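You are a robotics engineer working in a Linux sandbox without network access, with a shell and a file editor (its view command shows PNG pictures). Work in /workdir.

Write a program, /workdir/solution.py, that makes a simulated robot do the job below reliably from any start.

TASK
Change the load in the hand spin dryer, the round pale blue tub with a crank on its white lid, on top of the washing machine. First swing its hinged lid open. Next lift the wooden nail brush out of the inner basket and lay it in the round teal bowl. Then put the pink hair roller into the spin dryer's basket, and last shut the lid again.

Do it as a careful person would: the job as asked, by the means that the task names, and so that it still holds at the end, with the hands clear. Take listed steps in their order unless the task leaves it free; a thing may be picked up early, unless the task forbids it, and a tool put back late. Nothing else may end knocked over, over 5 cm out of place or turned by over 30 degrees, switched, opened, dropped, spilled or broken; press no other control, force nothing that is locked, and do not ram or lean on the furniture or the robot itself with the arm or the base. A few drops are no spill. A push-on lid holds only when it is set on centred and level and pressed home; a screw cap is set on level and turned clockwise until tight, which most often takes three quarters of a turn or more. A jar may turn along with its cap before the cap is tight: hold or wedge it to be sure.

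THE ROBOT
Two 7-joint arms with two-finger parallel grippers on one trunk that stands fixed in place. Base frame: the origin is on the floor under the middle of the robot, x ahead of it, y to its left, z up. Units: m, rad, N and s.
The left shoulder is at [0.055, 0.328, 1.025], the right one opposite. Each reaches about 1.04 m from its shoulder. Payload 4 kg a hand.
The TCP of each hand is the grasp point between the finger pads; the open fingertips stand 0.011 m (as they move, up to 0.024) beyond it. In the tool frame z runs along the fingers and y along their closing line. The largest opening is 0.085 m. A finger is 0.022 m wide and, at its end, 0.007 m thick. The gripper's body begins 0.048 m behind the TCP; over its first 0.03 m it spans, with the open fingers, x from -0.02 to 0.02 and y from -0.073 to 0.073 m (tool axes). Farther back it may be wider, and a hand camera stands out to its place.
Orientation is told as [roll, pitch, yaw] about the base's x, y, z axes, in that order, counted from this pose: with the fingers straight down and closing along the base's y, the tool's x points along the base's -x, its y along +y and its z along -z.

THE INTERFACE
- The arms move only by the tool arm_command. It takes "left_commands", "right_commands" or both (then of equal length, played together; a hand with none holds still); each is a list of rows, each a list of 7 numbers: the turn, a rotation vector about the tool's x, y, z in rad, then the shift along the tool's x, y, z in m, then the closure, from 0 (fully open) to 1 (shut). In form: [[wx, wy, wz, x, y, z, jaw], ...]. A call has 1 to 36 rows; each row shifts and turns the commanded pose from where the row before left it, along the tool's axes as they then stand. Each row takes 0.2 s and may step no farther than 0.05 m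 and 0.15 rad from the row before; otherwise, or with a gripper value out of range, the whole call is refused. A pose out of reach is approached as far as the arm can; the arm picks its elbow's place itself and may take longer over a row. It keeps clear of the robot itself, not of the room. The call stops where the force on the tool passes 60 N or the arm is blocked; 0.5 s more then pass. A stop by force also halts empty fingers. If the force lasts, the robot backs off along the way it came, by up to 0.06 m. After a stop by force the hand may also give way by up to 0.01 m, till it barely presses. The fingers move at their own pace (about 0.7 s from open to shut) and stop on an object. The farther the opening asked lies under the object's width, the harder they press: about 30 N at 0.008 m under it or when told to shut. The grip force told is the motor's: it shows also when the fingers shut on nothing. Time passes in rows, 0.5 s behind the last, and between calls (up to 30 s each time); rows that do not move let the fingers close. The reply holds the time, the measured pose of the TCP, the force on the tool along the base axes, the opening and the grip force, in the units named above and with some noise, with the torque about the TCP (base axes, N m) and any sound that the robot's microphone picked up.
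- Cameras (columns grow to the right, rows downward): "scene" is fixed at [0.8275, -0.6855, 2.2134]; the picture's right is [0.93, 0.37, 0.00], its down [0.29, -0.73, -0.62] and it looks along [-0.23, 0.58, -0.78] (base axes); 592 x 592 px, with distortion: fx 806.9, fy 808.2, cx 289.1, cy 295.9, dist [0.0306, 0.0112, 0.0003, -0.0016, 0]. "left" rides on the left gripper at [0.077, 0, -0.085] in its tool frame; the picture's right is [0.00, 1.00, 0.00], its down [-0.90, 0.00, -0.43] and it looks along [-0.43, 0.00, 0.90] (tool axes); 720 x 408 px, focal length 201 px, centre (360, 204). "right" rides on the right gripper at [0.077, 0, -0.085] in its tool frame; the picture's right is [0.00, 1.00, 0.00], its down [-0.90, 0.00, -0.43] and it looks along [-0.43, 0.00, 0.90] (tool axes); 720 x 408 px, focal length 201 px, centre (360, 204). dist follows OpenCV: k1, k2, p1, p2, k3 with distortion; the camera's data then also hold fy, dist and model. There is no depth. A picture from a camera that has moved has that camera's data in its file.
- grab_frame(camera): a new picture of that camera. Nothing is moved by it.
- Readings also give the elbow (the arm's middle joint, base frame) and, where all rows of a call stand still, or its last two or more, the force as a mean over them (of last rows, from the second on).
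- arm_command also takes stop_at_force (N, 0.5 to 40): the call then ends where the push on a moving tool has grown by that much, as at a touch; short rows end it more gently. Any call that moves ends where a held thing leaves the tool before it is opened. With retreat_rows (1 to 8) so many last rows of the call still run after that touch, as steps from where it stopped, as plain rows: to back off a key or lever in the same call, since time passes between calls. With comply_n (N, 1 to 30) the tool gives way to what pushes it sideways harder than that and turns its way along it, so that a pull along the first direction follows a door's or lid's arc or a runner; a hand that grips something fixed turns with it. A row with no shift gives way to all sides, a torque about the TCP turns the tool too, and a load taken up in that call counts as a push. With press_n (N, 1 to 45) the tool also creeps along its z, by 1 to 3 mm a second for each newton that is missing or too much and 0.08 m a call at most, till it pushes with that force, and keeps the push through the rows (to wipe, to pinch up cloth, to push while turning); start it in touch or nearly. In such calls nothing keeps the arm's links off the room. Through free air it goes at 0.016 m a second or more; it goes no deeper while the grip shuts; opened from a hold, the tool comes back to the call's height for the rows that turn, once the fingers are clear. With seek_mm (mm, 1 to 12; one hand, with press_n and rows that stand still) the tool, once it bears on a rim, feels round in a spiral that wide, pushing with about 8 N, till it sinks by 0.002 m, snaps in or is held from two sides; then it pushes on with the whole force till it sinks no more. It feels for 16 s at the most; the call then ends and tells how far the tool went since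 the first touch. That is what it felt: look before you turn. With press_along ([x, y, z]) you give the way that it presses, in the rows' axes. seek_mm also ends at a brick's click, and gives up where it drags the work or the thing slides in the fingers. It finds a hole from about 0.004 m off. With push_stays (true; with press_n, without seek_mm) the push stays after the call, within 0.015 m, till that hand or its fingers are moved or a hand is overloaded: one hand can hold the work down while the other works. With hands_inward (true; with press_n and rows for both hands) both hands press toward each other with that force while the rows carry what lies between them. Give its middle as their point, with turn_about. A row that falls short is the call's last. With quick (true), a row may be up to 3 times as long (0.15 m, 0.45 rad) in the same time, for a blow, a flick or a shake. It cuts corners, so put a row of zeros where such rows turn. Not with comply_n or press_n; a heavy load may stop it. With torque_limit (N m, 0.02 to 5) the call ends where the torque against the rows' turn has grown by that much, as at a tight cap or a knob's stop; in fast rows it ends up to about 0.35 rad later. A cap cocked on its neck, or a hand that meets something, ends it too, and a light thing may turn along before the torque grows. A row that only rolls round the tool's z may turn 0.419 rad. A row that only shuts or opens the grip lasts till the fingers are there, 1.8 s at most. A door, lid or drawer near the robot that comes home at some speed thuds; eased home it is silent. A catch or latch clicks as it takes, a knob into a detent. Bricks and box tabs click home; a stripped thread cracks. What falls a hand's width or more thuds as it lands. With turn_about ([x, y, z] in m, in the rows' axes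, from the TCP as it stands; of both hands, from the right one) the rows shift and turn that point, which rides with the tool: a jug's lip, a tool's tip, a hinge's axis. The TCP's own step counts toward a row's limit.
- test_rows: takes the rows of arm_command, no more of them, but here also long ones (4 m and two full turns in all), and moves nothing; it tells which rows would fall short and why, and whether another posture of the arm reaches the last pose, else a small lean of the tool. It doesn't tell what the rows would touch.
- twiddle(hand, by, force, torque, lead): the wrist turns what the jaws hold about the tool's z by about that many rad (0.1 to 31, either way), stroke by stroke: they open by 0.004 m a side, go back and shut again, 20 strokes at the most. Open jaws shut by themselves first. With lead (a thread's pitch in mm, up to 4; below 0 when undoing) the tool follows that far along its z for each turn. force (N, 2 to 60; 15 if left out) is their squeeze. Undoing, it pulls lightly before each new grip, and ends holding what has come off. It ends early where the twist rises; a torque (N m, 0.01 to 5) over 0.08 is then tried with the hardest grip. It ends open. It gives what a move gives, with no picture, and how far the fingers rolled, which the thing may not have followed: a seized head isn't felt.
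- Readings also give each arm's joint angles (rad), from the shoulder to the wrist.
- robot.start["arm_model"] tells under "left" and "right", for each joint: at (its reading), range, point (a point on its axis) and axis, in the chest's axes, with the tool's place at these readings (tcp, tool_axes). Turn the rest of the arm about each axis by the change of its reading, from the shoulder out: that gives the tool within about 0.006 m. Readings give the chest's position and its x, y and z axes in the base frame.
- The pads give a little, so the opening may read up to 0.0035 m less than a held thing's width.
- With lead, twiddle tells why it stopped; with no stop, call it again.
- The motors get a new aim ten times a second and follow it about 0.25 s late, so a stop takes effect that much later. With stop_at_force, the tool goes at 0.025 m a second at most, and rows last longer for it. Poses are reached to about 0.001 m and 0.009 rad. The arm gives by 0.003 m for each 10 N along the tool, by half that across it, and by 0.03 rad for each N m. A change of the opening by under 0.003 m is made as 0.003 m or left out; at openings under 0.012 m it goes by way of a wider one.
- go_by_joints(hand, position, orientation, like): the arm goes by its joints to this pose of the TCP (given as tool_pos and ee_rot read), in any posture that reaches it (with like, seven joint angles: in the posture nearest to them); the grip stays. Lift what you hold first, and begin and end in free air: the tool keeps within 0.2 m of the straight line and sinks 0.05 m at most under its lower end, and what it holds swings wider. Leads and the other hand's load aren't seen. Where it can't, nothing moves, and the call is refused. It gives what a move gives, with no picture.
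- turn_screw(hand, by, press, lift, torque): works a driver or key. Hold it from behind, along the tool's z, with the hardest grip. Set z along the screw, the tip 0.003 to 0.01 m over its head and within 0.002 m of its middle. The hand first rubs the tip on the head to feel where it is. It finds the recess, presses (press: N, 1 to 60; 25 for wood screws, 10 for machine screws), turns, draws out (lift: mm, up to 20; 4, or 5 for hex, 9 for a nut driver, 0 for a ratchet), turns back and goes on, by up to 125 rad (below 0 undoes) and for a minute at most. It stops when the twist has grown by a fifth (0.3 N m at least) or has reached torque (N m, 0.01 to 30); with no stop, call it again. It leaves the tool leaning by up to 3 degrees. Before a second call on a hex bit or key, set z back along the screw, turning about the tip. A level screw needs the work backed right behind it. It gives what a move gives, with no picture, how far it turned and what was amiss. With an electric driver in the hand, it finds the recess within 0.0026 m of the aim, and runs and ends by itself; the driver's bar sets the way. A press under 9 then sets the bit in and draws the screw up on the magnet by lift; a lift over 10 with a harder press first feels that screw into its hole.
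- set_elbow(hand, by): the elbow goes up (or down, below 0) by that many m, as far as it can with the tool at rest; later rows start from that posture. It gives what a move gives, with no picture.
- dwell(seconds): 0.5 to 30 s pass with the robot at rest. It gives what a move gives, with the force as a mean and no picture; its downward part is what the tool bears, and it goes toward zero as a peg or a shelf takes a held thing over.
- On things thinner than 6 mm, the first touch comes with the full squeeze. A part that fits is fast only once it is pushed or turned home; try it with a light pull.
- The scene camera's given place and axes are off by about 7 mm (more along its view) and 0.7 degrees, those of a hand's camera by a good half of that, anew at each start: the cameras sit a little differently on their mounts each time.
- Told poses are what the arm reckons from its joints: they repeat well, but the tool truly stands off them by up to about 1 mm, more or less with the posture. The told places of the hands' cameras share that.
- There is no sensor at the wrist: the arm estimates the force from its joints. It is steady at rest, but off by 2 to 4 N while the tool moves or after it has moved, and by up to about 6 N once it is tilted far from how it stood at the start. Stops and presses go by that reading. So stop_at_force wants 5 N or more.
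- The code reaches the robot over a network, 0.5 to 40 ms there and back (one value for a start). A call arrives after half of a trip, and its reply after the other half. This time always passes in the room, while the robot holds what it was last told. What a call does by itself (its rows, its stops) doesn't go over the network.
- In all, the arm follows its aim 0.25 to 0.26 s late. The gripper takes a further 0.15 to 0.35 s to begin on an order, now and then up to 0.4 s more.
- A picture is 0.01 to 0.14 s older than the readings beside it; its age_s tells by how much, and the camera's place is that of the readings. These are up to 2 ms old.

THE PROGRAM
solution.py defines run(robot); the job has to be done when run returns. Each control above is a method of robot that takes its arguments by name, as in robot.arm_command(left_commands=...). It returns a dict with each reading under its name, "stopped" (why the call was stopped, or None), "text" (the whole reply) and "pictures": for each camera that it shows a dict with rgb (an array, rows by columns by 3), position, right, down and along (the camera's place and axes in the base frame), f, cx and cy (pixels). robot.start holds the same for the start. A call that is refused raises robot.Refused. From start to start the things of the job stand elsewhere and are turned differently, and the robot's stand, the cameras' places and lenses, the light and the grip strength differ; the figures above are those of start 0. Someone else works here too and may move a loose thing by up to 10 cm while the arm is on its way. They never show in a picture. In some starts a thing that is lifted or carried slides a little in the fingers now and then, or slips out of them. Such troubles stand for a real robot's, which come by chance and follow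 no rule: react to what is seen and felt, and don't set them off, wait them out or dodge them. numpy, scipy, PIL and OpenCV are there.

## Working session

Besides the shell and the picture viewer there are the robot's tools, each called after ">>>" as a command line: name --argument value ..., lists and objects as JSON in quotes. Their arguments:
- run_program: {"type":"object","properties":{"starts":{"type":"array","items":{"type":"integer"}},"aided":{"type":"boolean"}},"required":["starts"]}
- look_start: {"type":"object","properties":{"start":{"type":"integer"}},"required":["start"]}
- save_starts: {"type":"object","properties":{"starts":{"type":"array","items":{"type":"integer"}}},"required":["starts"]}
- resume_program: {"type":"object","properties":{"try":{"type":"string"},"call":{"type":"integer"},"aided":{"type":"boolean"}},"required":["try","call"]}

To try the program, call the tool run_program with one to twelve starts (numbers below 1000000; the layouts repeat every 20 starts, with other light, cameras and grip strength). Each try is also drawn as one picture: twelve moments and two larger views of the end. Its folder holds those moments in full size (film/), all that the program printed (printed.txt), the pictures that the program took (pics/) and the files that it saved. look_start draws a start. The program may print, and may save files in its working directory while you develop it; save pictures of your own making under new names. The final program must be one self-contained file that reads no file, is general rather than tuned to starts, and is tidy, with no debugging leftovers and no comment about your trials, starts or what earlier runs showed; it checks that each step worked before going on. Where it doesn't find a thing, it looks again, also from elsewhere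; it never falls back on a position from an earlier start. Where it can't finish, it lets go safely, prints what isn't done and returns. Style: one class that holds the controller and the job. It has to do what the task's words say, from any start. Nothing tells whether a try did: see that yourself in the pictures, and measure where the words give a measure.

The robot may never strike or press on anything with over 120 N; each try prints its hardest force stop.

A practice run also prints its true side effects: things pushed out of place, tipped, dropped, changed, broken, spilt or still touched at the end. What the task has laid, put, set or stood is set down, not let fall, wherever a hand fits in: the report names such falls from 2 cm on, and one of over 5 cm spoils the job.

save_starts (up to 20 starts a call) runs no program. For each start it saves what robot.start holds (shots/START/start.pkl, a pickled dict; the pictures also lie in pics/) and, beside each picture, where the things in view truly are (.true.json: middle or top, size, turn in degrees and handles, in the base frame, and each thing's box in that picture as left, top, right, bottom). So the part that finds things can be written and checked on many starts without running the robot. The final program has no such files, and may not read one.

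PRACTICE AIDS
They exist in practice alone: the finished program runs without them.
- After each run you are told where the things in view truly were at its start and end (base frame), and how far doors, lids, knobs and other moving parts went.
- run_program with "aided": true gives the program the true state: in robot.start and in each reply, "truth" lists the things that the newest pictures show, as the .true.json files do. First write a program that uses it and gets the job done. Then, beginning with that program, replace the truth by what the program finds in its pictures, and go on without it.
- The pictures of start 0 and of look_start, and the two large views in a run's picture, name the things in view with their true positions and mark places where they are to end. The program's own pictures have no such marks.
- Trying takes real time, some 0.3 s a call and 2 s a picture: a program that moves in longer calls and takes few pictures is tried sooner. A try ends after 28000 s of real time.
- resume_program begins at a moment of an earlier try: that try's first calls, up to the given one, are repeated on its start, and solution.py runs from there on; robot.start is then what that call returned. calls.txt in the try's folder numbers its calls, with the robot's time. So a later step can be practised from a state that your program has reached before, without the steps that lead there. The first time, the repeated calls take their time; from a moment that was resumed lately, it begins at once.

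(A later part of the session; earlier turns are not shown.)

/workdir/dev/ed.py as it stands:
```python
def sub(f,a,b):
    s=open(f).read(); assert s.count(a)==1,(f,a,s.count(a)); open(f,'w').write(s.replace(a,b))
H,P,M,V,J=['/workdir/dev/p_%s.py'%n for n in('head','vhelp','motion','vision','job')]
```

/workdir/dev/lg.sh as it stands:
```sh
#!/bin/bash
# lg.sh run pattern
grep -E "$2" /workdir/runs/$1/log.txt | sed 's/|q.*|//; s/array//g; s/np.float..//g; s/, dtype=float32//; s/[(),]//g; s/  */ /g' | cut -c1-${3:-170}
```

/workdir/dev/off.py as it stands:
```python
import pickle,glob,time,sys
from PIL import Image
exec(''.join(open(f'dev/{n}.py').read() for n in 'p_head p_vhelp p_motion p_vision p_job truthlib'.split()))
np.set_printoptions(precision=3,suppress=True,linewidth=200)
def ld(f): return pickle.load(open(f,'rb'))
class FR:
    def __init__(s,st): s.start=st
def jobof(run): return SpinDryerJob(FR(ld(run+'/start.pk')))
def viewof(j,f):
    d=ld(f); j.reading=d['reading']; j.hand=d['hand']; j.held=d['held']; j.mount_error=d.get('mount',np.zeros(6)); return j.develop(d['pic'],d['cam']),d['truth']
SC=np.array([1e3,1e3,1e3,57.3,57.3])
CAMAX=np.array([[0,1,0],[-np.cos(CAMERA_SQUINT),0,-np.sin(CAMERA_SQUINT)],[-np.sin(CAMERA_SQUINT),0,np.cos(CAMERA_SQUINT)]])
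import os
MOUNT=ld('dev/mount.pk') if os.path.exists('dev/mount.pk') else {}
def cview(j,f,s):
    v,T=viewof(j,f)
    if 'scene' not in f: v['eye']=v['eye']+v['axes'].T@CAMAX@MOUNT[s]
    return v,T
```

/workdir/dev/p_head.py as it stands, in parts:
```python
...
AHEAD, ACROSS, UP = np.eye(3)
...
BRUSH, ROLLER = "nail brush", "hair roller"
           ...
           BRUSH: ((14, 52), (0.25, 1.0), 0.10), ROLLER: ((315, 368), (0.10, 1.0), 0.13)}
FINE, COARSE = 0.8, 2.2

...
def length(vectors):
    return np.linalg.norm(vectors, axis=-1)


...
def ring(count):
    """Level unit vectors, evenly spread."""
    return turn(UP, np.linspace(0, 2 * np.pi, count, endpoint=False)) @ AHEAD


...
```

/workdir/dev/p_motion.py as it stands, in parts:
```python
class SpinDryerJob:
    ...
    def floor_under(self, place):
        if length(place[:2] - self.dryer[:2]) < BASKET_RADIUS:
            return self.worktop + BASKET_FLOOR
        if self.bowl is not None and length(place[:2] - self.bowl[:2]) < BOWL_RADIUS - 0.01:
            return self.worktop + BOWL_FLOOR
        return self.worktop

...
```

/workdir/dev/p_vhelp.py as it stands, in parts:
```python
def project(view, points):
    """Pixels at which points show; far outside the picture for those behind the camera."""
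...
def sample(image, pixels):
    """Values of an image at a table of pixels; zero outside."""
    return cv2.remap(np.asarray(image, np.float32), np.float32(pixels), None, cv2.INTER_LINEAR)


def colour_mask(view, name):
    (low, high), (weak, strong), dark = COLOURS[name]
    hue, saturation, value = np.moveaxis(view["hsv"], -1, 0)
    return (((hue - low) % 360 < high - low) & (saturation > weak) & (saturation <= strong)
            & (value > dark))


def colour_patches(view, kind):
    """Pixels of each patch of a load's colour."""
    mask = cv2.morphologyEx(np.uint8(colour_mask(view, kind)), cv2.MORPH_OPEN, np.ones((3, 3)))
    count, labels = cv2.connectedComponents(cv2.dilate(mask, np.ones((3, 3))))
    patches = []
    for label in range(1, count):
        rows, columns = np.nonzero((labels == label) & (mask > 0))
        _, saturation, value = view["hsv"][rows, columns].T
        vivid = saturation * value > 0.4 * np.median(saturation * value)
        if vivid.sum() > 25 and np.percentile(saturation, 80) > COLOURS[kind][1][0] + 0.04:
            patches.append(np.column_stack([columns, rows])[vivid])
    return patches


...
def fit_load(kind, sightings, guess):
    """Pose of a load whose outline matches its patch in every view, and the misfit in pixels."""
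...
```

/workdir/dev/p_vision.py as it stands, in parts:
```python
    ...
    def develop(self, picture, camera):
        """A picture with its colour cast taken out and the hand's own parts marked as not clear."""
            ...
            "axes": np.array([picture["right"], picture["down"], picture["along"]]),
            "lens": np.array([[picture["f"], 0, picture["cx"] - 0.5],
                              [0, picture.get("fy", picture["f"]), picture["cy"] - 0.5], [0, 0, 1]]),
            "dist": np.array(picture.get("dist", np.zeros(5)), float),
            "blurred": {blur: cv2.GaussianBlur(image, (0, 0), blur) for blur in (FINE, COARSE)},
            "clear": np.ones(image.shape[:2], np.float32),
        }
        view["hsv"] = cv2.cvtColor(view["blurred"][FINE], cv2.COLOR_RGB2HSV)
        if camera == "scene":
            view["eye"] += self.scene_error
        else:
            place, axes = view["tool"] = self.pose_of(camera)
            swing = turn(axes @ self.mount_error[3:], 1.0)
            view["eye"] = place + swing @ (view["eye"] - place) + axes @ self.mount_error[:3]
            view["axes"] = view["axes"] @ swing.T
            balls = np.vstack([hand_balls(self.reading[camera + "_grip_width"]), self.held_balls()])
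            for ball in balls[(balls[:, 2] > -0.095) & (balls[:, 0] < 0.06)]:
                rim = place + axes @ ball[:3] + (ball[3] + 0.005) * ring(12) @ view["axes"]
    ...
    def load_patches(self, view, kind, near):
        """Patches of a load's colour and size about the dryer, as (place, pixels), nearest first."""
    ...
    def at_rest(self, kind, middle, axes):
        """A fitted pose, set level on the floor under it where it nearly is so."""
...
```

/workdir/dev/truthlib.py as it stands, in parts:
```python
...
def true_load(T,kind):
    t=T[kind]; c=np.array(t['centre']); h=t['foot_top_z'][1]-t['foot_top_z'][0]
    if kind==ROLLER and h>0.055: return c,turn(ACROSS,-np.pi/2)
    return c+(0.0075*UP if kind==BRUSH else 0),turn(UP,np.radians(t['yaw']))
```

>>> run_program --starts '[2,21,22,23,24,26,28,29]' --aided true

```text
start 2: the program ran to its end; ended at 240 s after 131 calls; force stops 0; side effects: none; picture: runs/014_start2/film.png
truly, at the start (base frame, m): hand spin dryer lid middle [0.787, -0.006, 1.024], turned to -0.0 degrees (shut 0.0, open 100.0); mixing bowl middle [0.564, -0.262, 0.876], turned -7.0 degrees; hair roller middle [0.557, 0.012, 0.878], turned -3.0 degrees; washing machine start button middle [0.502, -0.267, 0.756], slid to -0.0 (shut 0.0, open 0.002); laundry capsule middle [0.673, -0.295, 0.86], turned -97.0 degrees; tumble dryer water tank middle [0.535, -0.459, 0.764], slid to 0.0 (shut 0.0, open 0.2); face cloth middle [0.629, -0.518, 0.851], its own corners [[0.561, -0.623, 0.849], [0.566, -0.623, 0.855], [0.593, -0.404, 0.854], [0.589, -0.404, 0.849]], 53% lying open; laundry capsule middle [0.68, -0.235, 0.86], turned -97.0 degrees; laundry capsule tub middle [0.699, -0.268, 0.871], turned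 -97.0 degrees; washing machine power button middle [0.514, -0.163, 0.756], slid to -0.0 (shut 0.0, open 0.002); laundry capsule middle [0.719, -0.3, 0.86], turned -97.0 degrees
truly, at the end (base frame, m): hand spin dryer lid middle [0.785, -0.006, 1.024], turned to -0.0 degrees (shut 0.0, open 100.0); nail brush middle [0.562, -0.263, 0.865], turned 8.0 degrees; mixing bowl middle [0.564, -0.262, 0.876], turned -7.0 degrees; hair roller middle [0.82, 0.01, 0.92], turned 43.0 degrees; spin dryer crank middle [0.751, -0.002, 1.048], turned to 0.0 degrees (shut 0.0, open 360.0); laundry capsule middle [0.68, -0.235, 0.86], turned -97.0 degrees; laundry capsule middle [0.673, -0.295, 0.86], turned -97.0 degrees; laundry capsule tub middle [0.699, -0.268, 0.871], turned -97.0 degrees; laundry capsule middle [0.726, -0.241, 0.86], turned -97.0 degrees; laundry capsule middle [0.719, -0.3, 0.86], turned -97.0 degrees
truly, parts that move: hand spin dryer lid turns from 0 (shut) to 100 (open) degrees: -0 at the start, -0 to 94.1 on the way, -0 at the end; washing machine start button slides from 0 (shut) to 2 (open) mm: -0 at the start, -0 to -0 on the way, -0 at the end; tumble dryer water tank slides from 0 (shut) to 200 (open) mm: 0 at the start, 0 to 0 on the way, 0 at the end; washing machine power button slides from 0 (shut) to 2 (open) mm: -0 at the start, -0 to -0 on the way, -0 at the end; spin dryer crank turns from 0 (shut) to 360 (open) degrees: 0 at the start, 0 to 0 on the way, 0 at the end; washing machine program dial turns from 0 (shut) to 315 (open) degrees: -0 at the start, -0 to -0 on the way, -0 at the end; washing machine soap drawer slides from 0 (shut) to 200 (open) mm: 0 at the start, 0 to 0 on the way, 0 at the end; spin dryer basket turns from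 0 (shut) to 360 (open) degrees: -0 at the start, -0 to -0 on the way, -0 at the end

start 21: the program ran to its end; ended at 215 s after 128 calls; force stops 0; side effects: none; picture: runs/014_start21/film.png
truly, at the start (base frame, m): hand spin dryer lid middle [0.761, 0.207, 1.038], turned to -0.0 degrees (shut 0.0, open 100.0); mixing bowl middle [0.556, -0.064, 0.89], turned -3.0 degrees; hair roller middle [0.53, 0.286, 0.892], turned 63.0 degrees; face cloth middle [0.634, -0.418, 0.865], its own corners [[0.574, -0.526, 0.863], [0.578, -0.526, 0.87], [0.59, -0.306, 0.869], [0.586, -0.307, 0.863]], 53% lying open; spin dryer crank middle [0.726, 0.209, 1.062], turned to 0.0 degrees (shut 0.0, open 360.0); tumble dryer water tank middle [0.536, -0.365, 0.778], slid to 0.0 (shut 0.0, open 0.2); tumble dryer program dial middle [0.445, -0.544, 0.786], turned to -0.0 degrees (shut 0.0, open 315.0); washing machine start button middle [0.49, -0.176, 0.77], slid to -0.0 (shut 0.0, open 0.002); washing machine soap drawer middle [0.593, 0.26, 0.779], slid to 0.0 (shut 0.0, open 0.2); washing machine program dial middle [0.493, 0.084, 0.786], turned to -0.0 degrees (shut 0.0, open 315.0)
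truly, at the end (base frame, m): hand spin dryer lid middle [0.759, 0.207, 1.038], turned to -0.0 degrees (shut 0.0, open 100.0); nail brush middle [0.556, -0.064, 0.879], turned -39.0 degrees; mixing bowl middle [0.556, -0.064, 0.89], turned -3.0 degrees; spin dryer crank middle [0.725, 0.209, 1.062], turned to 0.0 degrees (shut 0.0, open 360.0); face cloth middle [0.634, -0.418, 0.865], its own corners [[0.574, -0.526, 0.863], [0.578, -0.526, 0.87], [0.59, -0.306, 0.869], [0.586, -0.307, 0.863]], 53% lying open; tumble dryer water tank middle [0.536, -0.365, 0.778], slid to 0.0 (shut 0.0, open 0.2); tumble dryer program dial middle [0.445, -0.544, 0.786], turned to -0.0 degrees (shut 0.0, open 315.0); hand spin dryer middle [0.759, 0.207, 0.945], turned -93.0 degrees
truly, parts that move: hand spin dryer lid turns from 0 (shut) to 100 (open) degrees: -0 at the start, -0 to 94.3 on the way, -0 at the end; spin dryer crank turns from 0 (shut) to 360 (open) degrees: 0 at the start, 0 to 0 on the way, 0 at the end; tumble dryer water tank slides from 0 (shut) to 200 (open) mm: 0 at the start, 0 to 0 on the way, 0 at the end; tumble dryer program dial turns from 0 (shut) to 315 (open) degrees: -0 at the start, -0 to -0 on the way, -0 at the end; washing machine start button slides from 0 (shut) to 2 (open) mm: -0 at the start, -0 to -0 on the way, -0 at the end; washing machine soap drawer slides from 0 (shut) to 200 (open) mm: 0 at the start, 0 to 0 on the way, 0 at the end; washing machine program dial turns from 0 (shut) to 315 (open) degrees: -0 at the start, -0 to -0 on the way, -0 at the end; spin dryer basket turns from 0 (shut) to 360 (open) degrees: -0 at the start, -0.2 to -0 on the way, -0.1 at the end

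start 22: the program ran to its end; ended at 281 s after 180 calls; force stops 0; side effects: none; picture: runs/014_start22/film.png
truly, at the start (base frame, m): hand spin dryer lid middle [0.787, -0.006, 1.037], turned to -0.0 degrees (shut 0.0, open 100.0); mixing bowl middle [0.564, -0.262, 0.889], turned -7.0 degrees; hair roller middle [0.557, 0.012, 0.891], turned -3.0 degrees; washing machine start button middle [0.502, -0.267, 0.769], slid to -0.0 (shut 0.0, open 0.002); laundry capsule middle [0.673, -0.295, 0.873], turned -97.0 degrees; tumble dryer water tank middle [0.535, -0.459, 0.777], slid to 0.0 (shut 0.0, open 0.2); face cloth middle [0.629, -0.518, 0.864], its own corners [[0.561, -0.623, 0.862], [0.566, -0.623, 0.869], [0.593, -0.404, 0.868], [0.589, -0.404, 0.862]], 53% lying open; laundry capsule middle [0.68, -0.235, 0.873], turned -97.0 degrees; laundry capsule tub middle [0.699, -0.268, 0.884], turned -97.0 degrees; washing machine power button middle [0.514, -0.163, 0.769], slid to -0.0 (shut 0.0, open 0.002); laundry capsule middle [0.719, -0.3, 0.873], turned -97.0 degrees; laundry capsule middle [0.726, -0.241, 0.873], turned -97.0 degrees
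truly, at the end (base frame, m): hand spin dryer lid middle [0.785, -0.006, 1.037], turned to -0.0 degrees (shut 0.0, open 100.0); nail brush middle [0.564, -0.264, 0.878], turned 7.0 degrees; mixing bowl middle [0.564, -0.262, 0.889], turned -7.0 degrees; hair roller middle [0.816, 0.009, 0.933], turned 7.0 degrees; spin dryer crank middle [0.751, -0.001, 1.061], turned to -0.0 degrees (shut 0.0, open 360.0); laundry capsule middle [0.68, -0.235, 0.873], turned -97.0 degrees; laundry capsule middle [0.673, -0.295, 0.873], turned -97.0 degrees; laundry capsule tub middle [0.699, -0.268, 0.884], turned -97.0 degrees; laundry capsule middle [0.726, -0.241, 0.873], turned -97.0 degrees; laundry capsule middle [0.719, -0.3, 0.873], turned -97.0 degrees
truly, parts that move: hand spin dryer lid turns from 0 (shut) to 100 (open) degrees: -0 at the start, -0 to 94.1 on the way, -0 at the end; washing machine start button slides from 0 (shut) to 2 (open) mm: -0 at the start, -0 to -0 on the way, -0 at the end; tumble dryer water tank slides from 0 (shut) to 200 (open) mm: 0 at the start, 0 to 0 on the way, 0 at the end; washing machine power button slides from 0 (shut) to 2 (open) mm: -0 at the start, -0 to -0 on the way, -0 at the end; spin dryer crank turns from 0 (shut) to 360 (open) degrees: 0 at the start, 0 to 0 on the way, -0 at the end; washing machine program dial turns from 0 (shut) to 315 (open) degrees: -0 at the start, -0 to -0 on the way, -0 at the end; washing machine soap drawer slides from 0 (shut) to 200 (open) mm: 0 at the start, 0 to 0 on the way, 0 at the end; spin dryer basket turns from 0 (shut) to 360 (open) degrees: 0 at the start, 0 to 0.2 on the way, 0.1 at the end
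Trying again: the hair roller has moved.
Trying again: the hair roller has moved.

start 23: the program ran to its end; ended at 213 s after 125 calls; force stops 0; side effects: none; picture: runs/014_start23/film.png
truly, at the start (base frame, m): hand spin dryer lid middle [0.778, 0.192, 1.025], turned to -0.0 degrees (shut 0.0, open 100.0); mixing bowl middle [0.587, -0.088, 0.877], turned 0.0 degrees; hair roller middle [0.627, 0.178, 0.879], turned 20.0 degrees; spin dryer crank middle [0.744, 0.192, 1.049], turned to 0.0 degrees (shut 0.0, open 360.0); tumble dryer water tank middle [0.581, -0.392, 0.765], slid to 0.0 (shut 0.0, open 0.2); face cloth middle [0.682, -0.44, 0.853], its own corners [[0.627, -0.551, 0.85], [0.631, -0.551, 0.857], [0.632, -0.331, 0.856], [0.628, -0.331, 0.85]], 53% lying open; washing machine soap drawer middle [0.608, 0.235, 0.767], slid to 0.0 (shut 0.0, open 0.2); tumble dryer program dial middle [0.499, -0.576, 0.774], turned to -0.0 degrees (shut 0.0, open 315.0)
truly, at the end (base frame, m): hand spin dryer lid middle [0.776, 0.194, 1.025], turned to -0.0 degrees (shut 0.0, open 100.0); nail brush middle [0.585, -0.086, 0.866], turned -39.0 degrees; mixing bowl middle [0.587, -0.089, 0.877], turned 0.0 degrees; spin dryer crank middle [0.741, 0.194, 1.049], turned to 0.0 degrees (shut 0.0, open 360.0); tumble dryer water tank middle [0.581, -0.392, 0.765], slid to 0.0 (shut 0.0, open 0.2); face cloth middle [0.682, -0.44, 0.853], its own corners [[0.627, -0.551, 0.85], [0.631, -0.551, 0.857], [0.632, -0.331, 0.856], [0.628, -0.331, 0.85]], 53% lying open; hand spin dryer middle [0.776, 0.194, 0.932], turned -90.0 degrees; tumble dryer program dial middle [0.499, -0.576, 0.774], turned to -0.0 degrees (shut 0.0, open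 315.0)
truly, parts that move: hand spin dryer lid turns from 0 (shut) to 100 (open) degrees: -0 at the start, -0 to 94.2 on the way, -0 at the end; spin dryer crank turns from 0 (shut) to 360 (open) degrees: 0 at the start, 0 to 0 on the way, 0 at the end; tumble dryer water tank slides from 0 (shut) to 200 (open) mm: 0 at the start, 0 to 0 on the way, 0 at the end; washing machine soap drawer slides from 0 (shut) to 200 (open) mm: 0 at the start, 0 to 0 on the way, 0 at the end; tumble dryer program dial turns from 0 (shut) to 315 (open) degrees: -0 at the start, -0 to -0 on the way, -0 at the end; washing machine program dial turns from 0 (shut) to 315 (open) degrees: -0 at the start, -0 to -0 on the way, -0 at the end; spin dryer basket turns from 0 (shut) to 360 (open) degrees: -0 at the start, -0.4 to -0 on the way, -0.4 at the end; spin dryer basket turns from 0 (shut) to 360 (open) degrees: -0 at the start, -0 to -0 on the way, -0 at the end

start 24: the program ran to its end; ended at 213 s after 126 calls; force stops 0; side effects: none; picture: runs/014_start24/film.png
truly, at the start (base frame, m): hand spin dryer lid middle [0.8, 0.247, 1.031], turned to -0.0 degrees (shut 0.0, open 100.0); mixing bowl middle [0.588, -0.047, 0.883], turned 75.0 degrees; hair roller middle [0.634, 0.168, 0.885], turned -83.0 degrees; tumble dryer program dial middle [0.519, -0.487, 0.779], turned to -0.0 degrees (shut 0.0, open 315.0); spin dryer crank middle [0.766, 0.245, 1.055], turned to 0.0 degrees (shut 0.0, open 360.0); washing machine soap drawer middle [0.579, 0.329, 0.772], slid to 0.0 (shut 0.0, open 0.2); washing machine program dial middle [0.499, 0.143, 0.779], turned to -0.0 degrees (shut 0.0, open 315.0); tumble dryer water tank middle [0.59, -0.299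, 0.771], slid to 0.0 (shut 0.0, open 0.2); face cloth middle [0.694, -0.341, 0.858], its own corners [[0.645, -0.455, 0.856], [0.649, -0.454, 0.862], [0.638, -0.235, 0.861], [0.633, -0.236, 0.856]], 53% lying open
truly, at the end (base frame, m): hand spin dryer lid middle [0.798, 0.247, 1.031], turned to -0.0 degrees (shut 0.0, open 100.0); nail brush middle [0.585, -0.047, 0.872], turned -35.0 degrees; mixing bowl middle [0.588, -0.047, 0.883], turned 75.0 degrees; spin dryer crank middle [0.764, 0.245, 1.055], turned to 0.0 degrees (shut 0.0, open 360.0); tumble dryer program dial middle [0.519, -0.487, 0.779], turned to -0.0 degrees (shut 0.0, open 315.0); tumble dryer water tank middle [0.59, -0.299, 0.771], slid to 0.0 (shut 0.0, open 0.2); face cloth middle [0.694, -0.341, 0.858], its own corners [[0.645, -0.455, 0.856], [0.649, -0.454, 0.862], [0.638, -0.235, 0.861], [0.633, -0.236, 0.856]], 53% lying open
truly, parts that move: hand spin dryer lid turns from 0 (shut) to 100 (open) degrees: -0 at the start, -0 to 94.3 on the way, -0 at the end; tumble dryer program dial turns from 0 (shut) to 315 (open) degrees: -0 at the start, -0 to -0 on the way, -0 at the end; spin dryer crank turns from 0 (shut) to 360 (open) degrees: 0 at the start, 0 to 0 on the way, 0 at the end; washing machine soap drawer slides from 0 (shut) to 200 (open) mm: 0 at the start, 0 to 0 on the way, 0 at the end; washing machine program dial turns from 0 (shut) to 315 (open) degrees: -0 at the start, -0 to -0 on the way, -0 at the end; tumble dryer water tank slides from 0 (shut) to 200 (open) mm: 0 at the start, 0 to 0 on the way, 0 at the end; spin dryer basket turns from 0 (shut) to 360 (open) degrees: -0 at the start, -0 to -0 on the way, -0 at the end; spin dryer basket turns from 0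 (shut) to 360 (open) degrees: -0 at the start, -0.9 to -0 on the way, -0.8 at the end

start 26: the program ran to its end; ended at 218 s after 128 calls; force stops 0; side effects: none; picture: runs/014_start26/film.png
truly, at the start (base frame, m): hand spin dryer lid middle [0.791, 0.167, 1.027], turned to -0.0 degrees (shut 0.0, open 100.0); mixing bowl middle [0.619, -0.127, 0.88], turned 4.0 degrees; hair roller middle [0.578, 0.138, 0.881], turned 154.0 degrees; spin dryer crank middle [0.756, 0.164, 1.052], turned to 0.0 degrees (shut 0.0, open 360.0); washing machine soap drawer middle [0.609, 0.31, 0.769], slid to 0.0 (shut 0.0, open 0.2); tumble dryer program dial middle [0.558, -0.506, 0.776], turned to -0.0 degrees (shut 0.0, open 315.0); washing machine program dial middle [0.531, 0.123, 0.776], turned to -0.0 degrees (shut 0.0, open 315.0); tumble dryer water tank middle [0.627, -0.317, 0.768], slid to 0.0 (shut 0.0, open 0.2)
truly, at the end (base frame, m): hand spin dryer lid middle [0.788, 0.167, 1.027], turned to -0.0 degrees (shut 0.0, open 100.0); nail brush middle [0.617, -0.127, 0.869], turned -39.0 degrees; mixing bowl middle [0.62, -0.127, 0.88], turned 4.0 degrees; spin dryer crank middle [0.754, 0.165, 1.052], turned to -0.0 degrees (shut 0.0, open 360.0); tumble dryer program dial middle [0.558, -0.506, 0.776], turned to -0.0 degrees (shut 0.0, open 315.0); tumble dryer water tank middle [0.627, -0.317, 0.768], slid to 0.0 (shut 0.0, open 0.2)
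truly, parts that move: hand spin dryer lid turns from 0 (shut) to 100 (open) degrees: -0 at the start, -0 to 94.3 on the way, -0 at the end; spin dryer crank turns from 0 (shut) to 360 (open) degrees: 0 at the start, 0 to 0 on the way, -0 at the end; washing machine soap drawer slides from 0 (shut) to 200 (open) mm: 0 at the start, 0 to 0 on the way, 0 at the end; tumble dryer program dial turns from 0 (shut) to 315 (open) degrees: -0 at the start, -0 to -0 on the way, -0 at the end; washing machine program dial turns from 0 (shut) to 315 (open) degrees: -0 at the start, -0 to -0 on the way, -0 at the end; tumble dryer water tank slides from 0 (shut) to 200 (open) mm: 0 at the start, 0 to 0 on the way, 0 at the end; spin dryer basket turns from 0 (shut) to 360 (open) degrees: -0 at the start, -1 to -0 on the way, -1 at the end; spin dryer basket turns from 0 (shut) to 360 (open) degrees: -0 at the start, -1 to -0 on the way, -1 at the end

start 28: the program ran to its end; ended at 226 s after 130 calls; force stops 0; side effects: none; picture: runs/014_start28/film.png
truly, at the start (base frame, m): hand spin dryer lid middle [0.901, 0.216, 1.027], turned to -0.0 degrees (shut 0.0, open 100.0); mixing bowl middle [0.681, -0.088, 0.879], turned -140.0 degrees; hair roller middle [0.671, 0.048, 0.881], turned 153.0 degrees; tumble dryer program dial middle [0.556, -0.519, 0.776], turned to -0.0 degrees (shut 0.0, open 315.0); washing machine soap drawer middle [0.623, 0.296, 0.769], slid to 0.0 (shut 0.0, open 0.2); tumble dryer water tank middle [0.629, -0.332, 0.768], slid to 0.0 (shut 0.0, open 0.2)
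truly, at the end (base frame, m): hand spin dryer lid middle [0.899, 0.216, 1.027], turned to -0.0 degrees (shut 0.0, open 100.0); nail brush middle [0.683, -0.089, 0.869], turned -34.0 degrees; mixing bowl middle [0.681, -0.088, 0.879], turned -140.0 degrees; spin dryer crank middle [0.864, 0.213, 1.052], turned to 0.0 degrees (shut 0.0, open 360.0); tumble dryer program dial middle [0.556, -0.519, 0.776], turned to -0.0 degrees (shut 0.0, open 315.0); tumble dryer water tank middle [0.629, -0.332, 0.768], slid to 0.0 (shut 0.0, open 0.2)
truly, parts that move: hand spin dryer lid turns from 0 (shut) to 100 (open) degrees: -0 at the start, -0 to 94.2 on the way, -0 at the end; tumble dryer program dial turns from 0 (shut) to 315 (open) degrees: -0 at the start, -0 to -0 on the way, -0 at the end; washing machine soap drawer slides from 0 (shut) to 200 (open) mm: 0 at the start, 0 to 0 on the way, 0 at the end; tumble dryer water tank slides from 0 (shut) to 200 (open) mm: 0 at the start, 0 to 0 on the way, 0 at the end; spin dryer crank turns from 0 (shut) to 360 (open) degrees: 0 at the start, 0 to 0 on the way, 0 at the end; washing machine program dial turns from 0 (shut) to 315 (open) degrees: -0 at the start, -0 to -0 on the way, -0 at the end; washing machine power button slides from 0 (shut) to 2 (open) mm: -0 at the start, -0 to -0 on the way, -0 at the end; spin dryer basket turns from 0 (shut) to 360 (open) degrees: -0 at the start, -0.4 to 0.1 on the way, -0.4 at the end

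start 29: the program ran to its end; ended at 210 s after 126 calls; force stops 0; side effects: none; picture: runs/014_start29/film.png
truly, at the start (base frame, m): hand spin dryer lid middle [0.752, 0.128, 1.028], turned to -0.0 degrees (shut 0.0, open 100.0); mixing bowl middle [0.543, -0.14, 0.88], turned -3.0 degrees; hair roller middle [0.542, 0.131, 0.882], turned -16.0 degrees; face cloth middle [0.621, -0.419, 0.855], its own corners [[0.559, -0.527, 0.853], [0.563, -0.526, 0.86], [0.579, -0.307, 0.859], [0.574, -0.307, 0.853]], 53% lying open; tumble dryer water tank middle [0.523, -0.365, 0.768], slid to 0.0 (shut 0.0, open 0.2); spin dryer crank middle [0.717, 0.13, 1.052], turned to 0.0 degrees (shut 0.0, open 360.0); tumble dryer program dial middle [0.43, -0.543, 0.776], turned to -0.0 degrees (shut 0.0, open 315.0); laundry capsule middle [0.654, -0.166, 0.864], turned -93.0 degrees; washing machine soap drawer middle [0.589, 0.26, 0.769], slid to 0.0 (shut 0.0, open 0.2); washing machine program dial middle [0.487, 0.085, 0.776], turned to -0.0 degrees (shut 0.0, open 315.0); laundry capsule tub middle [0.679, -0.138, 0.875], turned -93.0 degrees
truly, at the end (base frame, m): hand spin dryer lid middle [0.748, 0.128, 1.028], turned to -0.0 degrees (shut 0.0, open 100.0); nail brush middle [0.543, -0.141, 0.869], turned -44.0 degrees; mixing bowl middle [0.543, -0.14, 0.88], turned -3.0 degrees; spin dryer crank middle [0.713, 0.129, 1.052], turned to 0.0 degrees (shut 0.0, open 360.0); face cloth middle [0.621, -0.419, 0.855], its own corners [[0.559, -0.527, 0.853], [0.563, -0.526, 0.86], [0.579, -0.307, 0.859], [0.574, -0.307, 0.853]], 53% lying open; tumble dryer water tank middle [0.523, -0.365, 0.768], slid to 0.0 (shut 0.0, open 0.2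); tumble dryer program dial middle [0.43, -0.543, 0.776], turned to -0.0 degrees (shut 0.0, open 315.0); laundry capsule middle [0.654, -0.166, 0.864], turned -93.0 degrees; hand spin dryer middle [0.748, 0.128, 0.935], turned -93.0 degrees; laundry capsule tub middle [0.679, -0.138, 0.875], turned -93.0 degrees
truly, parts that move: hand spin dryer lid turns from 0 (shut) to 100 (open) degrees: -0 at the start, -0 to 94 on the way, -0 at the end; tumble dryer water tank slides from 0 (shut) to 200 (open) mm: 0 at the start, 0 to 0 on the way, 0 at the end; spin dryer crank turns from 0 (shut) to 360 (open) degrees: 0 at the start, 0 to 0 on the way, 0 at the end; tumble dryer program dial turns from 0 (shut) to 315 (open) degrees: -0 at the start, -0 to -0 on the way, -0 at the end; washing machine soap drawer slides from 0 (shut) to 200 (open) mm: 0 at the start, 0 to 0 on the way, 0 at the end; washing machine program dial turns from 0 (shut) to 315 (open) degrees: -0 at the start, -0 to -0 on the way, -0 at the end; spin dryer basket turns from 0 (shut) to 360 (open) degrees: -0 at the start, -0 to -0 on the way, -0 at the end; spin dryer basket turns from 0 (shut) to 360 (open) degrees: -0 at the start, -0.1 to 0.5 on the way, 0.5 at the end
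```

```bash
cd /workdir; python dev/rep.py 014; for d in runs/014_*; do grep -E 'pick_up/set_jaws.* g[1-9][0-9]' $d/log.txt | sed -E 's/.*lean([0-9]+).* w([0-9.]+) g([0-9.]+).*/\1 \2 \3;/' | tr '\n' ' '; grep -E 'let_go/rise' $d/log.txt | tail -1 | sed -E 's/.* R(\[[^]]*\]t?[0-9]*).*/\1/'; done; dev/lg.sh 014_start22 'load_moved|Trying|fit_load|= find_load' 170 | tail -22
```

```text
014_start2 t239.7 ez1.01 q2>0.1 elb7 F4 D3 B0 | 1.4 0.6 0.9 0.5 0.5 | 0.4 1.1 0.2 | 3.7 1.9 1.9 | gaps[8, 26]
014_start21 t215.4 ez1.17 q2>0.0 elb2 F5 D2 B0 | 1.8 1.3 1.5 0.3 0.2 | 0.1 1.0 1.5 | 2.1 1.5 3.1 | gaps[16, 26]
014_start22 t281.2 ez1.19 q2>-0.1 elb2 F6 D3 B0 | 2.6 1.7 1.2 1.2 1.4 | 0.7 2.5 0.0 | 5.7 4.6 37.8 | gaps[17, 9, 8, 22]
014_start23 t213.1 ez1.19 q2>0.1 elb1 F7 D3 B1 | 1.8 2.0 2.1 0.4 0.6 | 1.6 1.1 2.1 | 2.1 2.1 3.7 | gaps[17, 16]
014_start24 t212.9 ez1.21 q2>0.1 elb2 F5 D2 B0 | 2.9 0.9 2.9 0.3 0.6 | 2.0 0.9 2.9 | 5.4 2.4 4.5 | gaps[17, 26]
014_start26 t218.2 ez1.21 q2>0.2 elb4 F5 D3 B1 | 2.7 0.5 3.3 0.3 2.1 | 1.3 0.4 1.8 | 3.2 0.6 2.4 | gaps[18, 22]
014_start28 t225.6 ez1.18 q2>0.3 elb6 F7 D2 B0 | 4.5 2.9 6.2 0.9 0.9 | 0.7 0.4 0.8 | 2.4 1.4 1.2 | gaps[3, 26]
014_start29 t210.2 ez1.21 q2>0.1 elb2 F7 D4 B0 | 2.3 2.8 2.6 1.0 1.1 | 1.8 1.7 1.9 | 2.9 1.2 1.9 | gaps[18, 26]
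24 0.038 22.5; 50 0.0317 22.7; [0.822 0.01 0.92]
8 0.038 23.6; 50 0.0316 23.8; [0.801 0.201 0.934]
28 0.0379 25.3; 19 0.0316 25.5; [0.818 0.009 0.933]
12 0.038 28.9; 50 0.0284 26.8; [0.814 0.186 0.921]
12 0.038 42.7; 50 0.0283 37.2; [0.835 0.241 0.927]
12 0.038 25.3; 50 0.0293 25.1; [0.827 0.16 0.923]
36 0.0379 27.7; 50 0.0312 27.8; [0.941 0.21 0.923]
8 0.0381 39.1; 50 0.0317 38.5; [0.792 0.116 0.924]
 ~ fit_load find_load [0.5614 0.015 0.8559] [-0.26 -0.18 0.95] 1.97
 = find_load 'hair roller' 'err' [ 4.4 3. -35.1] [-0.26 -0.18 0.95] [0. 0. 1.]
 ~ drift pick_up/descend/load_moved [-12.5 -12.5] [0.32 0.56]
Trying again: the hair roller has moved.
 ~ fit_load find_load [0.5647 0.0187 0.852 ] [ 0.27 0.34 -0.9 ] 2.24
 ~ fit_load find_load [0.5639 0.0161 0.8489] [-0.29 -0.21 0.93] 1.7
 ~ fit_load find_load [0.5621 0.0166 0.8532] [-0.17 -0.23 0.96] 1.82
 = find_load 'hair roller' 'err' [ 5.1 4.6 -37.8] [-0.17 -0.23 0.96] [0. 0. 1.]
 ~ drift pick_up/descend/load_moved [-20. -2.5] [0.31 0.42]
Trying again: the hair roller has moved.
 ~ fit_load find_load [0.5604 0.0117 0.8723] [-0.08 -0.16 0.98] 3.62
 ~ fit_load find_load [0.5614 0.0163 0.8555] [-0.28 -0.19 0.94] 2.01
 ~ fit_load find_load [0.5697 0.0172 0.8382] [-0.4 -0.19 0.9 ] 1.89
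 ~ fit_load find_load [0.563 0.0221 0.8269] [-0.11 -0.08 0.99] 1.67
 ~ fit_load find_load [0.5619 0.0125 0.86 ] [-0.09 -0.15 0.98] 3.04
 ~ fit_load find_load [0.5627 0.0127 0.8679] [0.03 0.05 1. ] 1.2
 = find_load 'hair roller' 'err' [ 5.7 0.7 -23.1] [0.03 0.05 1. ] [0. 0. 1.]
 ~ drift pick_up/descend/load_moved [-2.5 0. ] [0.59 0.68]
 ~ drift pick_up/descend/load_moved [0. 0.] [0.68 0.68]
 ~ drift pick_up/descend/load_moved [0. 0.] [0.67 0.67]
 ~ fit_load find_load [0.8186 0.0086 0.9384] [0.01 0.01 1. ] 0.54
 = find_load 'hair roller' 'err' [ 0.6 -0.4 0. ] [0. 0. 1.] [0. 0. 1.]
```

```bash
cd /workdir; ls runs/014_start22/*find_load.pkl | sed 's/.*\///' | tr '\n' ' '; cat > dev/t13.py <<'EOF'
exec(open('dev/off.py').read())
run=sys.argv[1]; kind=ROLLER if sys.argv[2]=='R' else BRUSH; j=jobof('runs/'+run); tiles=[]
for n in sys.argv[3:]:
    f=glob.glob(f'runs/{run}/s{int(n):03d}*')[0]; v,T=viewof(j,f); d=ld(f)
    c=project(v,np.array(T[kind]['centre'])).astype(int); im=np.ascontiguousarray(d['pic']['rgb']); m=im.copy()
    for p in colour_patches(v,kind): m[p[:,1],p[:,0]]=(0,255,0)
    pad=lambda a:cv2.resize(np.pad(a,((60,60),(60,60),(0,0)))[c[1]+15:c[1]+105,c[0]+15:c[0]+105],None,fx=3,fy=3,interpolation=cv2.INTER_NEAREST)
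    tiles.append(np.vstack([pad(im),pad(m)]))
Image.fromarray(np.hstack(tiles)).save('dev/m.png')
EOF
python dev/t13.py 014_start22 R $(ls runs/014_start22/*right_find_load.pkl | sed -E 's/.*\/s0*([0-9]+)_.*/\1/' | sed -n 3,7p); for d in runs/014_*; do grep -E 'pick_up/set_jaws.* g[1-9][0-9]' $d/log.txt | tail -1 | sed -E 's/.* (p\[[^]]*\]).* w([0-9.]+) .*R(\[[^]]*\]t?[0-9]*).*/\1 \2 \3/'; done
```

```text
s028_right_find_load.pkl s030_right_find_load.pkl s057_right_find_load.pkl s059_right_find_load.pkl s060_scene_find_load.pkl s062_right_find_load.pkl s064_right_find_load.pkl s066_right_find_load.pkl s074_right_find_load.pkl s076_right_find_load.pkl s078_right_find_load.pkl s080_right_find_load.pkl s081_scene_find_load.pkl s083_right_find_load.pkl s085_right_find_load.pkl s093_right_find_load.pkl s095_right_find_load.pkl s097_right_find_load.pkl s099_right_find_load.pkl s100_scene_find_load.pkl s102_right_find_load.pkl s104_right_find_load.pkl s106_right_find_load.pkl s109_right_find_load.pkl s111_right_find_load.pkl s113_right_find_load.pkl s115_right_find_load.pkl s117_right_find_load.pkl s119_right_find_load.pkl s140_right_find_load.pkl s142_right_find_load.pkl p[0.552 0.015 0.884] 0.0317 [0.557 0.012 0.878]
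p[0.53  0.292 0.899] 0.0316 [0.529 0.286 0.892]
p[0.561 0.012 0.893] 0.0316 [0.559 0.01 0.891]
p[0.62  0.175 0.887] 0.0284 [0.627 0.177 0.879]
p[0.631 0.164 0.893] 0.0283 [0.634 0.169 0.885]t1
p[0.577 0.144 0.888] 0.0293 [0.577 0.138 0.881]
p[0.668 0.054 0.885] 0.0312 [0.671 0.048 0.881]
p[0.542 0.138 0.886] 0.0317 [0.541 0.131 0.882]
```

View /workdir/dev/m.png

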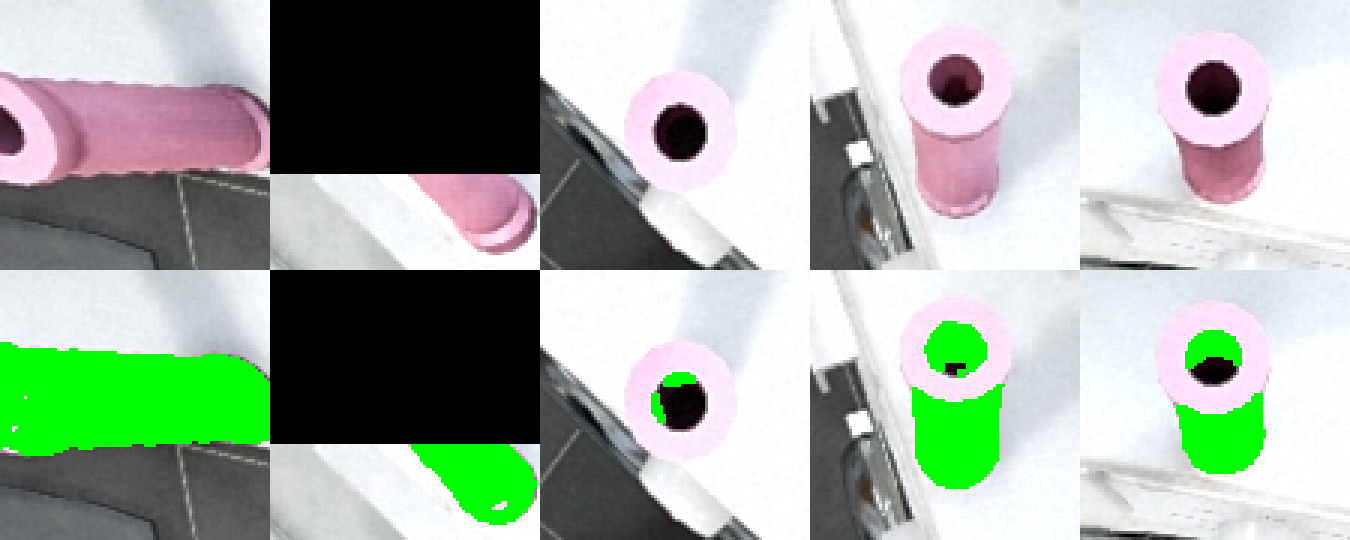

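```bash
cd /workdir; cat > dev/t14.py <<'EOF'
exec(open('dev/off.py').read())
for run in sorted(glob.glob('runs/01[124]_start*')):
    j=jobof(run)
    for f in sorted(glob.glob(run+'/s*t_find_load.pkl'))[::-1]:
        d=ld(f)
        if ROLLER not in d['truth'] or d['truth'][ROLLER]['centre'][2]>0.9 or d['truth'][ROLLER]['centre'][2]<0.8: continue
        v,T=viewof(j,f); c=np.array(T[ROLLER]['centre'])
        px=project(v,(c+0.032*UP+0.012*ring(12))[None])
        if not (100<px[0,0,0]<600 and 50<px[0,0,1]<300): continue
        print(run[5:],np.median(sample(d['pic']['rgb'],px)[0],0).round(),np.median(sample(v['blurred'][FINE],px)[0],0).round(2),np.median(sample(v['hsv'],px.round())[0],0).round(2),v['blurred'][FINE].reshape(-1,3).max(0).round(2)); break
EOF
python dev/t14.py
```

```text
011_start2 [208. 150. 150.] [0.79 0.58 0.61] [350.85   0.27   0.79] [0.97 0.97 0.97]
011_start8 [196. 159. 180.] [0.84 0.62 0.65] [350.11   0.27   0.84] [0.92 0.92 0.92]
012_start2 [202. 151. 153.] [0.78 0.59 0.62] [350.29   0.25   0.78] [0.95 0.98 0.98]
012_start20 [144.  91. 101.] [0.55 0.36 0.4 ] [345.75   0.35   0.55] [0.9  0.91 0.91]
012_start25 [194. 162. 164.] [0.78 0.62 0.65] [347.26   0.2    0.78] [0.95 0.94 0.95]
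012_start27 [218. 168. 191.] [0.87 0.67 0.73] [341.8    0.24   0.87] [0.97 0.97 0.97]
014_start2 [200. 152. 152.] [0.77 0.59 0.62] [350.44   0.23   0.77] [0.94 0.96 0.98]
014_start21 [255. 201. 212.] [0.92 0.81 0.88] [325.3    0.12   0.92] [0.93 0.93 0.93]
014_start22 [254. 218. 247.] [0.98 0.85 0.95] [314.71   0.14   0.98] [0.98 0.98 0.98]
014_start23 [191. 134. 137.] [0.74 0.51 0.55] [348.84   0.3    0.74] [0.98 0.98 0.98]
014_start24 [142.  95.  96.] [0.56 0.36 0.39] [349.31   0.37   0.56] [0.95 0.95 0.95]
014_start26 [229. 189. 201.] [0.88 0.74 0.8 ] [336.95   0.16   0.88] [0.97 0.97 0.98]
014_start28 [222. 153. 174.] [0.85 0.62 0.67] [347.29   0.27   0.85] [0.96 0.98 0.98]
014_start29 [226. 181. 195.] [0.92 0.71 0.75] [346.18   0.23   0.92] [0.98 0.98 0.98]
```

```bash
cd /workdir; python - <<'EOF'
exec(open('dev/ed.py').read())
sub(H,"""FINE, COARSE =""","""# Where a load's colour is burnt out, it is paler and has these hues.
BURNT_HUES = {BRUSH: (25, 66), ROLLER: (288, 355)}
FINE, COARSE =""")
sub(P,"""    return (((hue - low) % 360 < high - low) & (saturation > weak) & (saturation <= strong)
            & (value > dark))
""","""    mask = ((hue - low) % 360 < high - low) & (saturation > weak) & (saturation <= strong) & (value > dark)
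    low, high = BURNT_HUES.get(name, (0, 0))
    return mask | (view["burnt"] & (low < hue) & (hue < high) & (saturation > weak / 2))
""")
sub(P,"vivid = saturation * value > 0.4 * np.median(saturation * value)","vivid = (saturation * value > 0.4 * np.median(saturation * value)) | view[\"burnt\"][rows, columns]")
sub(V,"""        if camera == "scene":
""","""        view["burnt"] = view["hsv"][..., 2] > 0.96 / white.max()
        if camera == "scene":
""")
EOF
cat > dev/t15.py <<'EOF'
exec(open('dev/off.py').read())
from multiprocessing import Pool
def pairs(run):
    fs=sorted(glob.glob(run+'/s*t_find_load.pkl')); out=[]; seen=set()
    for a,b in zip(fs,fs[1:]):
        na,nb=[int(f.split('/s')[-1][:3]) for f in (a,b)]
        nxt=[f for f in sorted(glob.glob(run+'/s[0-9]*.pkl')) if f>b][:1]
        if nb-na>3 or (nxt and 'find_load' in nxt[0]): continue
        d=ld(b); 
        for kind in (BRUSH,ROLLER):
            if kind not in d['truth']: continue
            c=np.array(d['truth'][kind]['centre']); p=d['pic']; ray=c-p['position']
            if abs(ray@p['right'])<0.02 and length(ray)<0.36 and (kind,tuple(c)) not in seen: out.append((a,b,kind)); seen.add((kind,tuple(c)))
    return out
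def one(run):
    j=jobof(run); res=[]
    for a,b,kind in pairs(run):
        row=[]
        for gain in GAINS:
            S=[]
            for f in (a,b):
                d=ld(f); j.reading=d['reading']; j.hand=d['hand']; j.held=None; j.mount_error=d['mount']; j.dryer=d['dryer']; j.bowl=d['bowl']
                pic=dict(d['pic']); pic['rgb']=np.uint8(np.clip(pic['rgb']*gain,0,255)); v=j.develop(pic,d['cam']); tr=true_load(d['truth'],kind)[0]
                s=j.load_patches(v,kind,tr)
                if s: S.append((v,s[0][1])); g=s[0][0]
            if len(S)<2: row.append('--'); continue
            (m,ax),mis=FIT(j,kind,S,g); m,ax=j.at_rest(kind,m,ax)
            row.append('%.0f,%.0f/%.1f'%(length((m-tr)[:2])*1e3,(m-tr)[2]*1e3,mis))
        res.append(kind[0]+' '+' '.join(row))
    return run[5:]+' '+' | '.join(res)
import inspect
FIT=lambda j,kind,S,g: fit_load(kind,S,g,j.floor_under(g)) if 'floor' in inspect.signature(fit_load).parameters else fit_load(kind,S,g)
GAINS=[float(x) for x in sys.argv[2].split(',')]
if __name__=='__main__':
    with Pool(2) as P: print('\n'.join(P.map(one,sorted(glob.glob('runs/'+sys.argv[1])))))
EOF
time OMP_NUM_THREADS=1 python dev/t15.py '01[24]_start*' 1,1.25
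```

```text
012_start2 n 1,1/0.6 1,1/0.6 | n 3,-7/0.9 3,-7/1.0 | h 0,0/0.5 1,0/0.6
012_start20 n 1,1/0.5 1,1/0.5 | n 4,1/0.8 4,-11/0.7 | h 0,1/0.6 0,1/0.6 | h 1,1/0.7 1,1/0.7
012_start25 n 2,0/0.7 2,0/0.7 | h 1,0/0.5 1,0/0.5 | h 1,0/0.5 1,0/0.7
012_start27 n 2,1/0.6 2,1/0.6 | h 1,1/0.3 1,1/0.3 | h 1,1/0.8 1,1/0.8
014_start2 n 1,1/0.7 1,1/0.7 | h 0,0/0.6 0,0/0.7 | h 1,0/0.5 1,0/0.4
014_start21 n 2,2/0.7 2,2/0.7 | h 1,1/0.4 4,-36/1.8 | h 2,1/0.8 --
014_start22 n 3,1/1.0 3,1/1.0 | h 2,0/0.6 6,-38/1.9 | h 1,0/0.5 --
014_start23 n 1,3/0.7 1,3/0.7 | h 2,2/0.6 2,2/0.7 | h 2,2/0.7 2,2/0.7
014_start24 n 4,3/0.7 4,3/0.7 | h -- -- | h 1,3/0.6 1,3/0.6
014_start26 n 2,1/0.9 2,1/0.9 | h 1,2/0.3 -- | h 1,2/0.5 1,2/0.4
014_start28 n 2,-1/0.6 2,-1/0.6 | h 1,-1/0.6 2,-1/0.8 | h 2,-1/0.5 3,-1/0.5
014_start29 n 3,-1/1.0 2,-1/1.1 | h 1,-2/0.8 3,-2/1.6 | h 1,-2/0.7 1,-2/0.9
real	0m6.023s
user	0m10.867s
sys	0m0.264s
```

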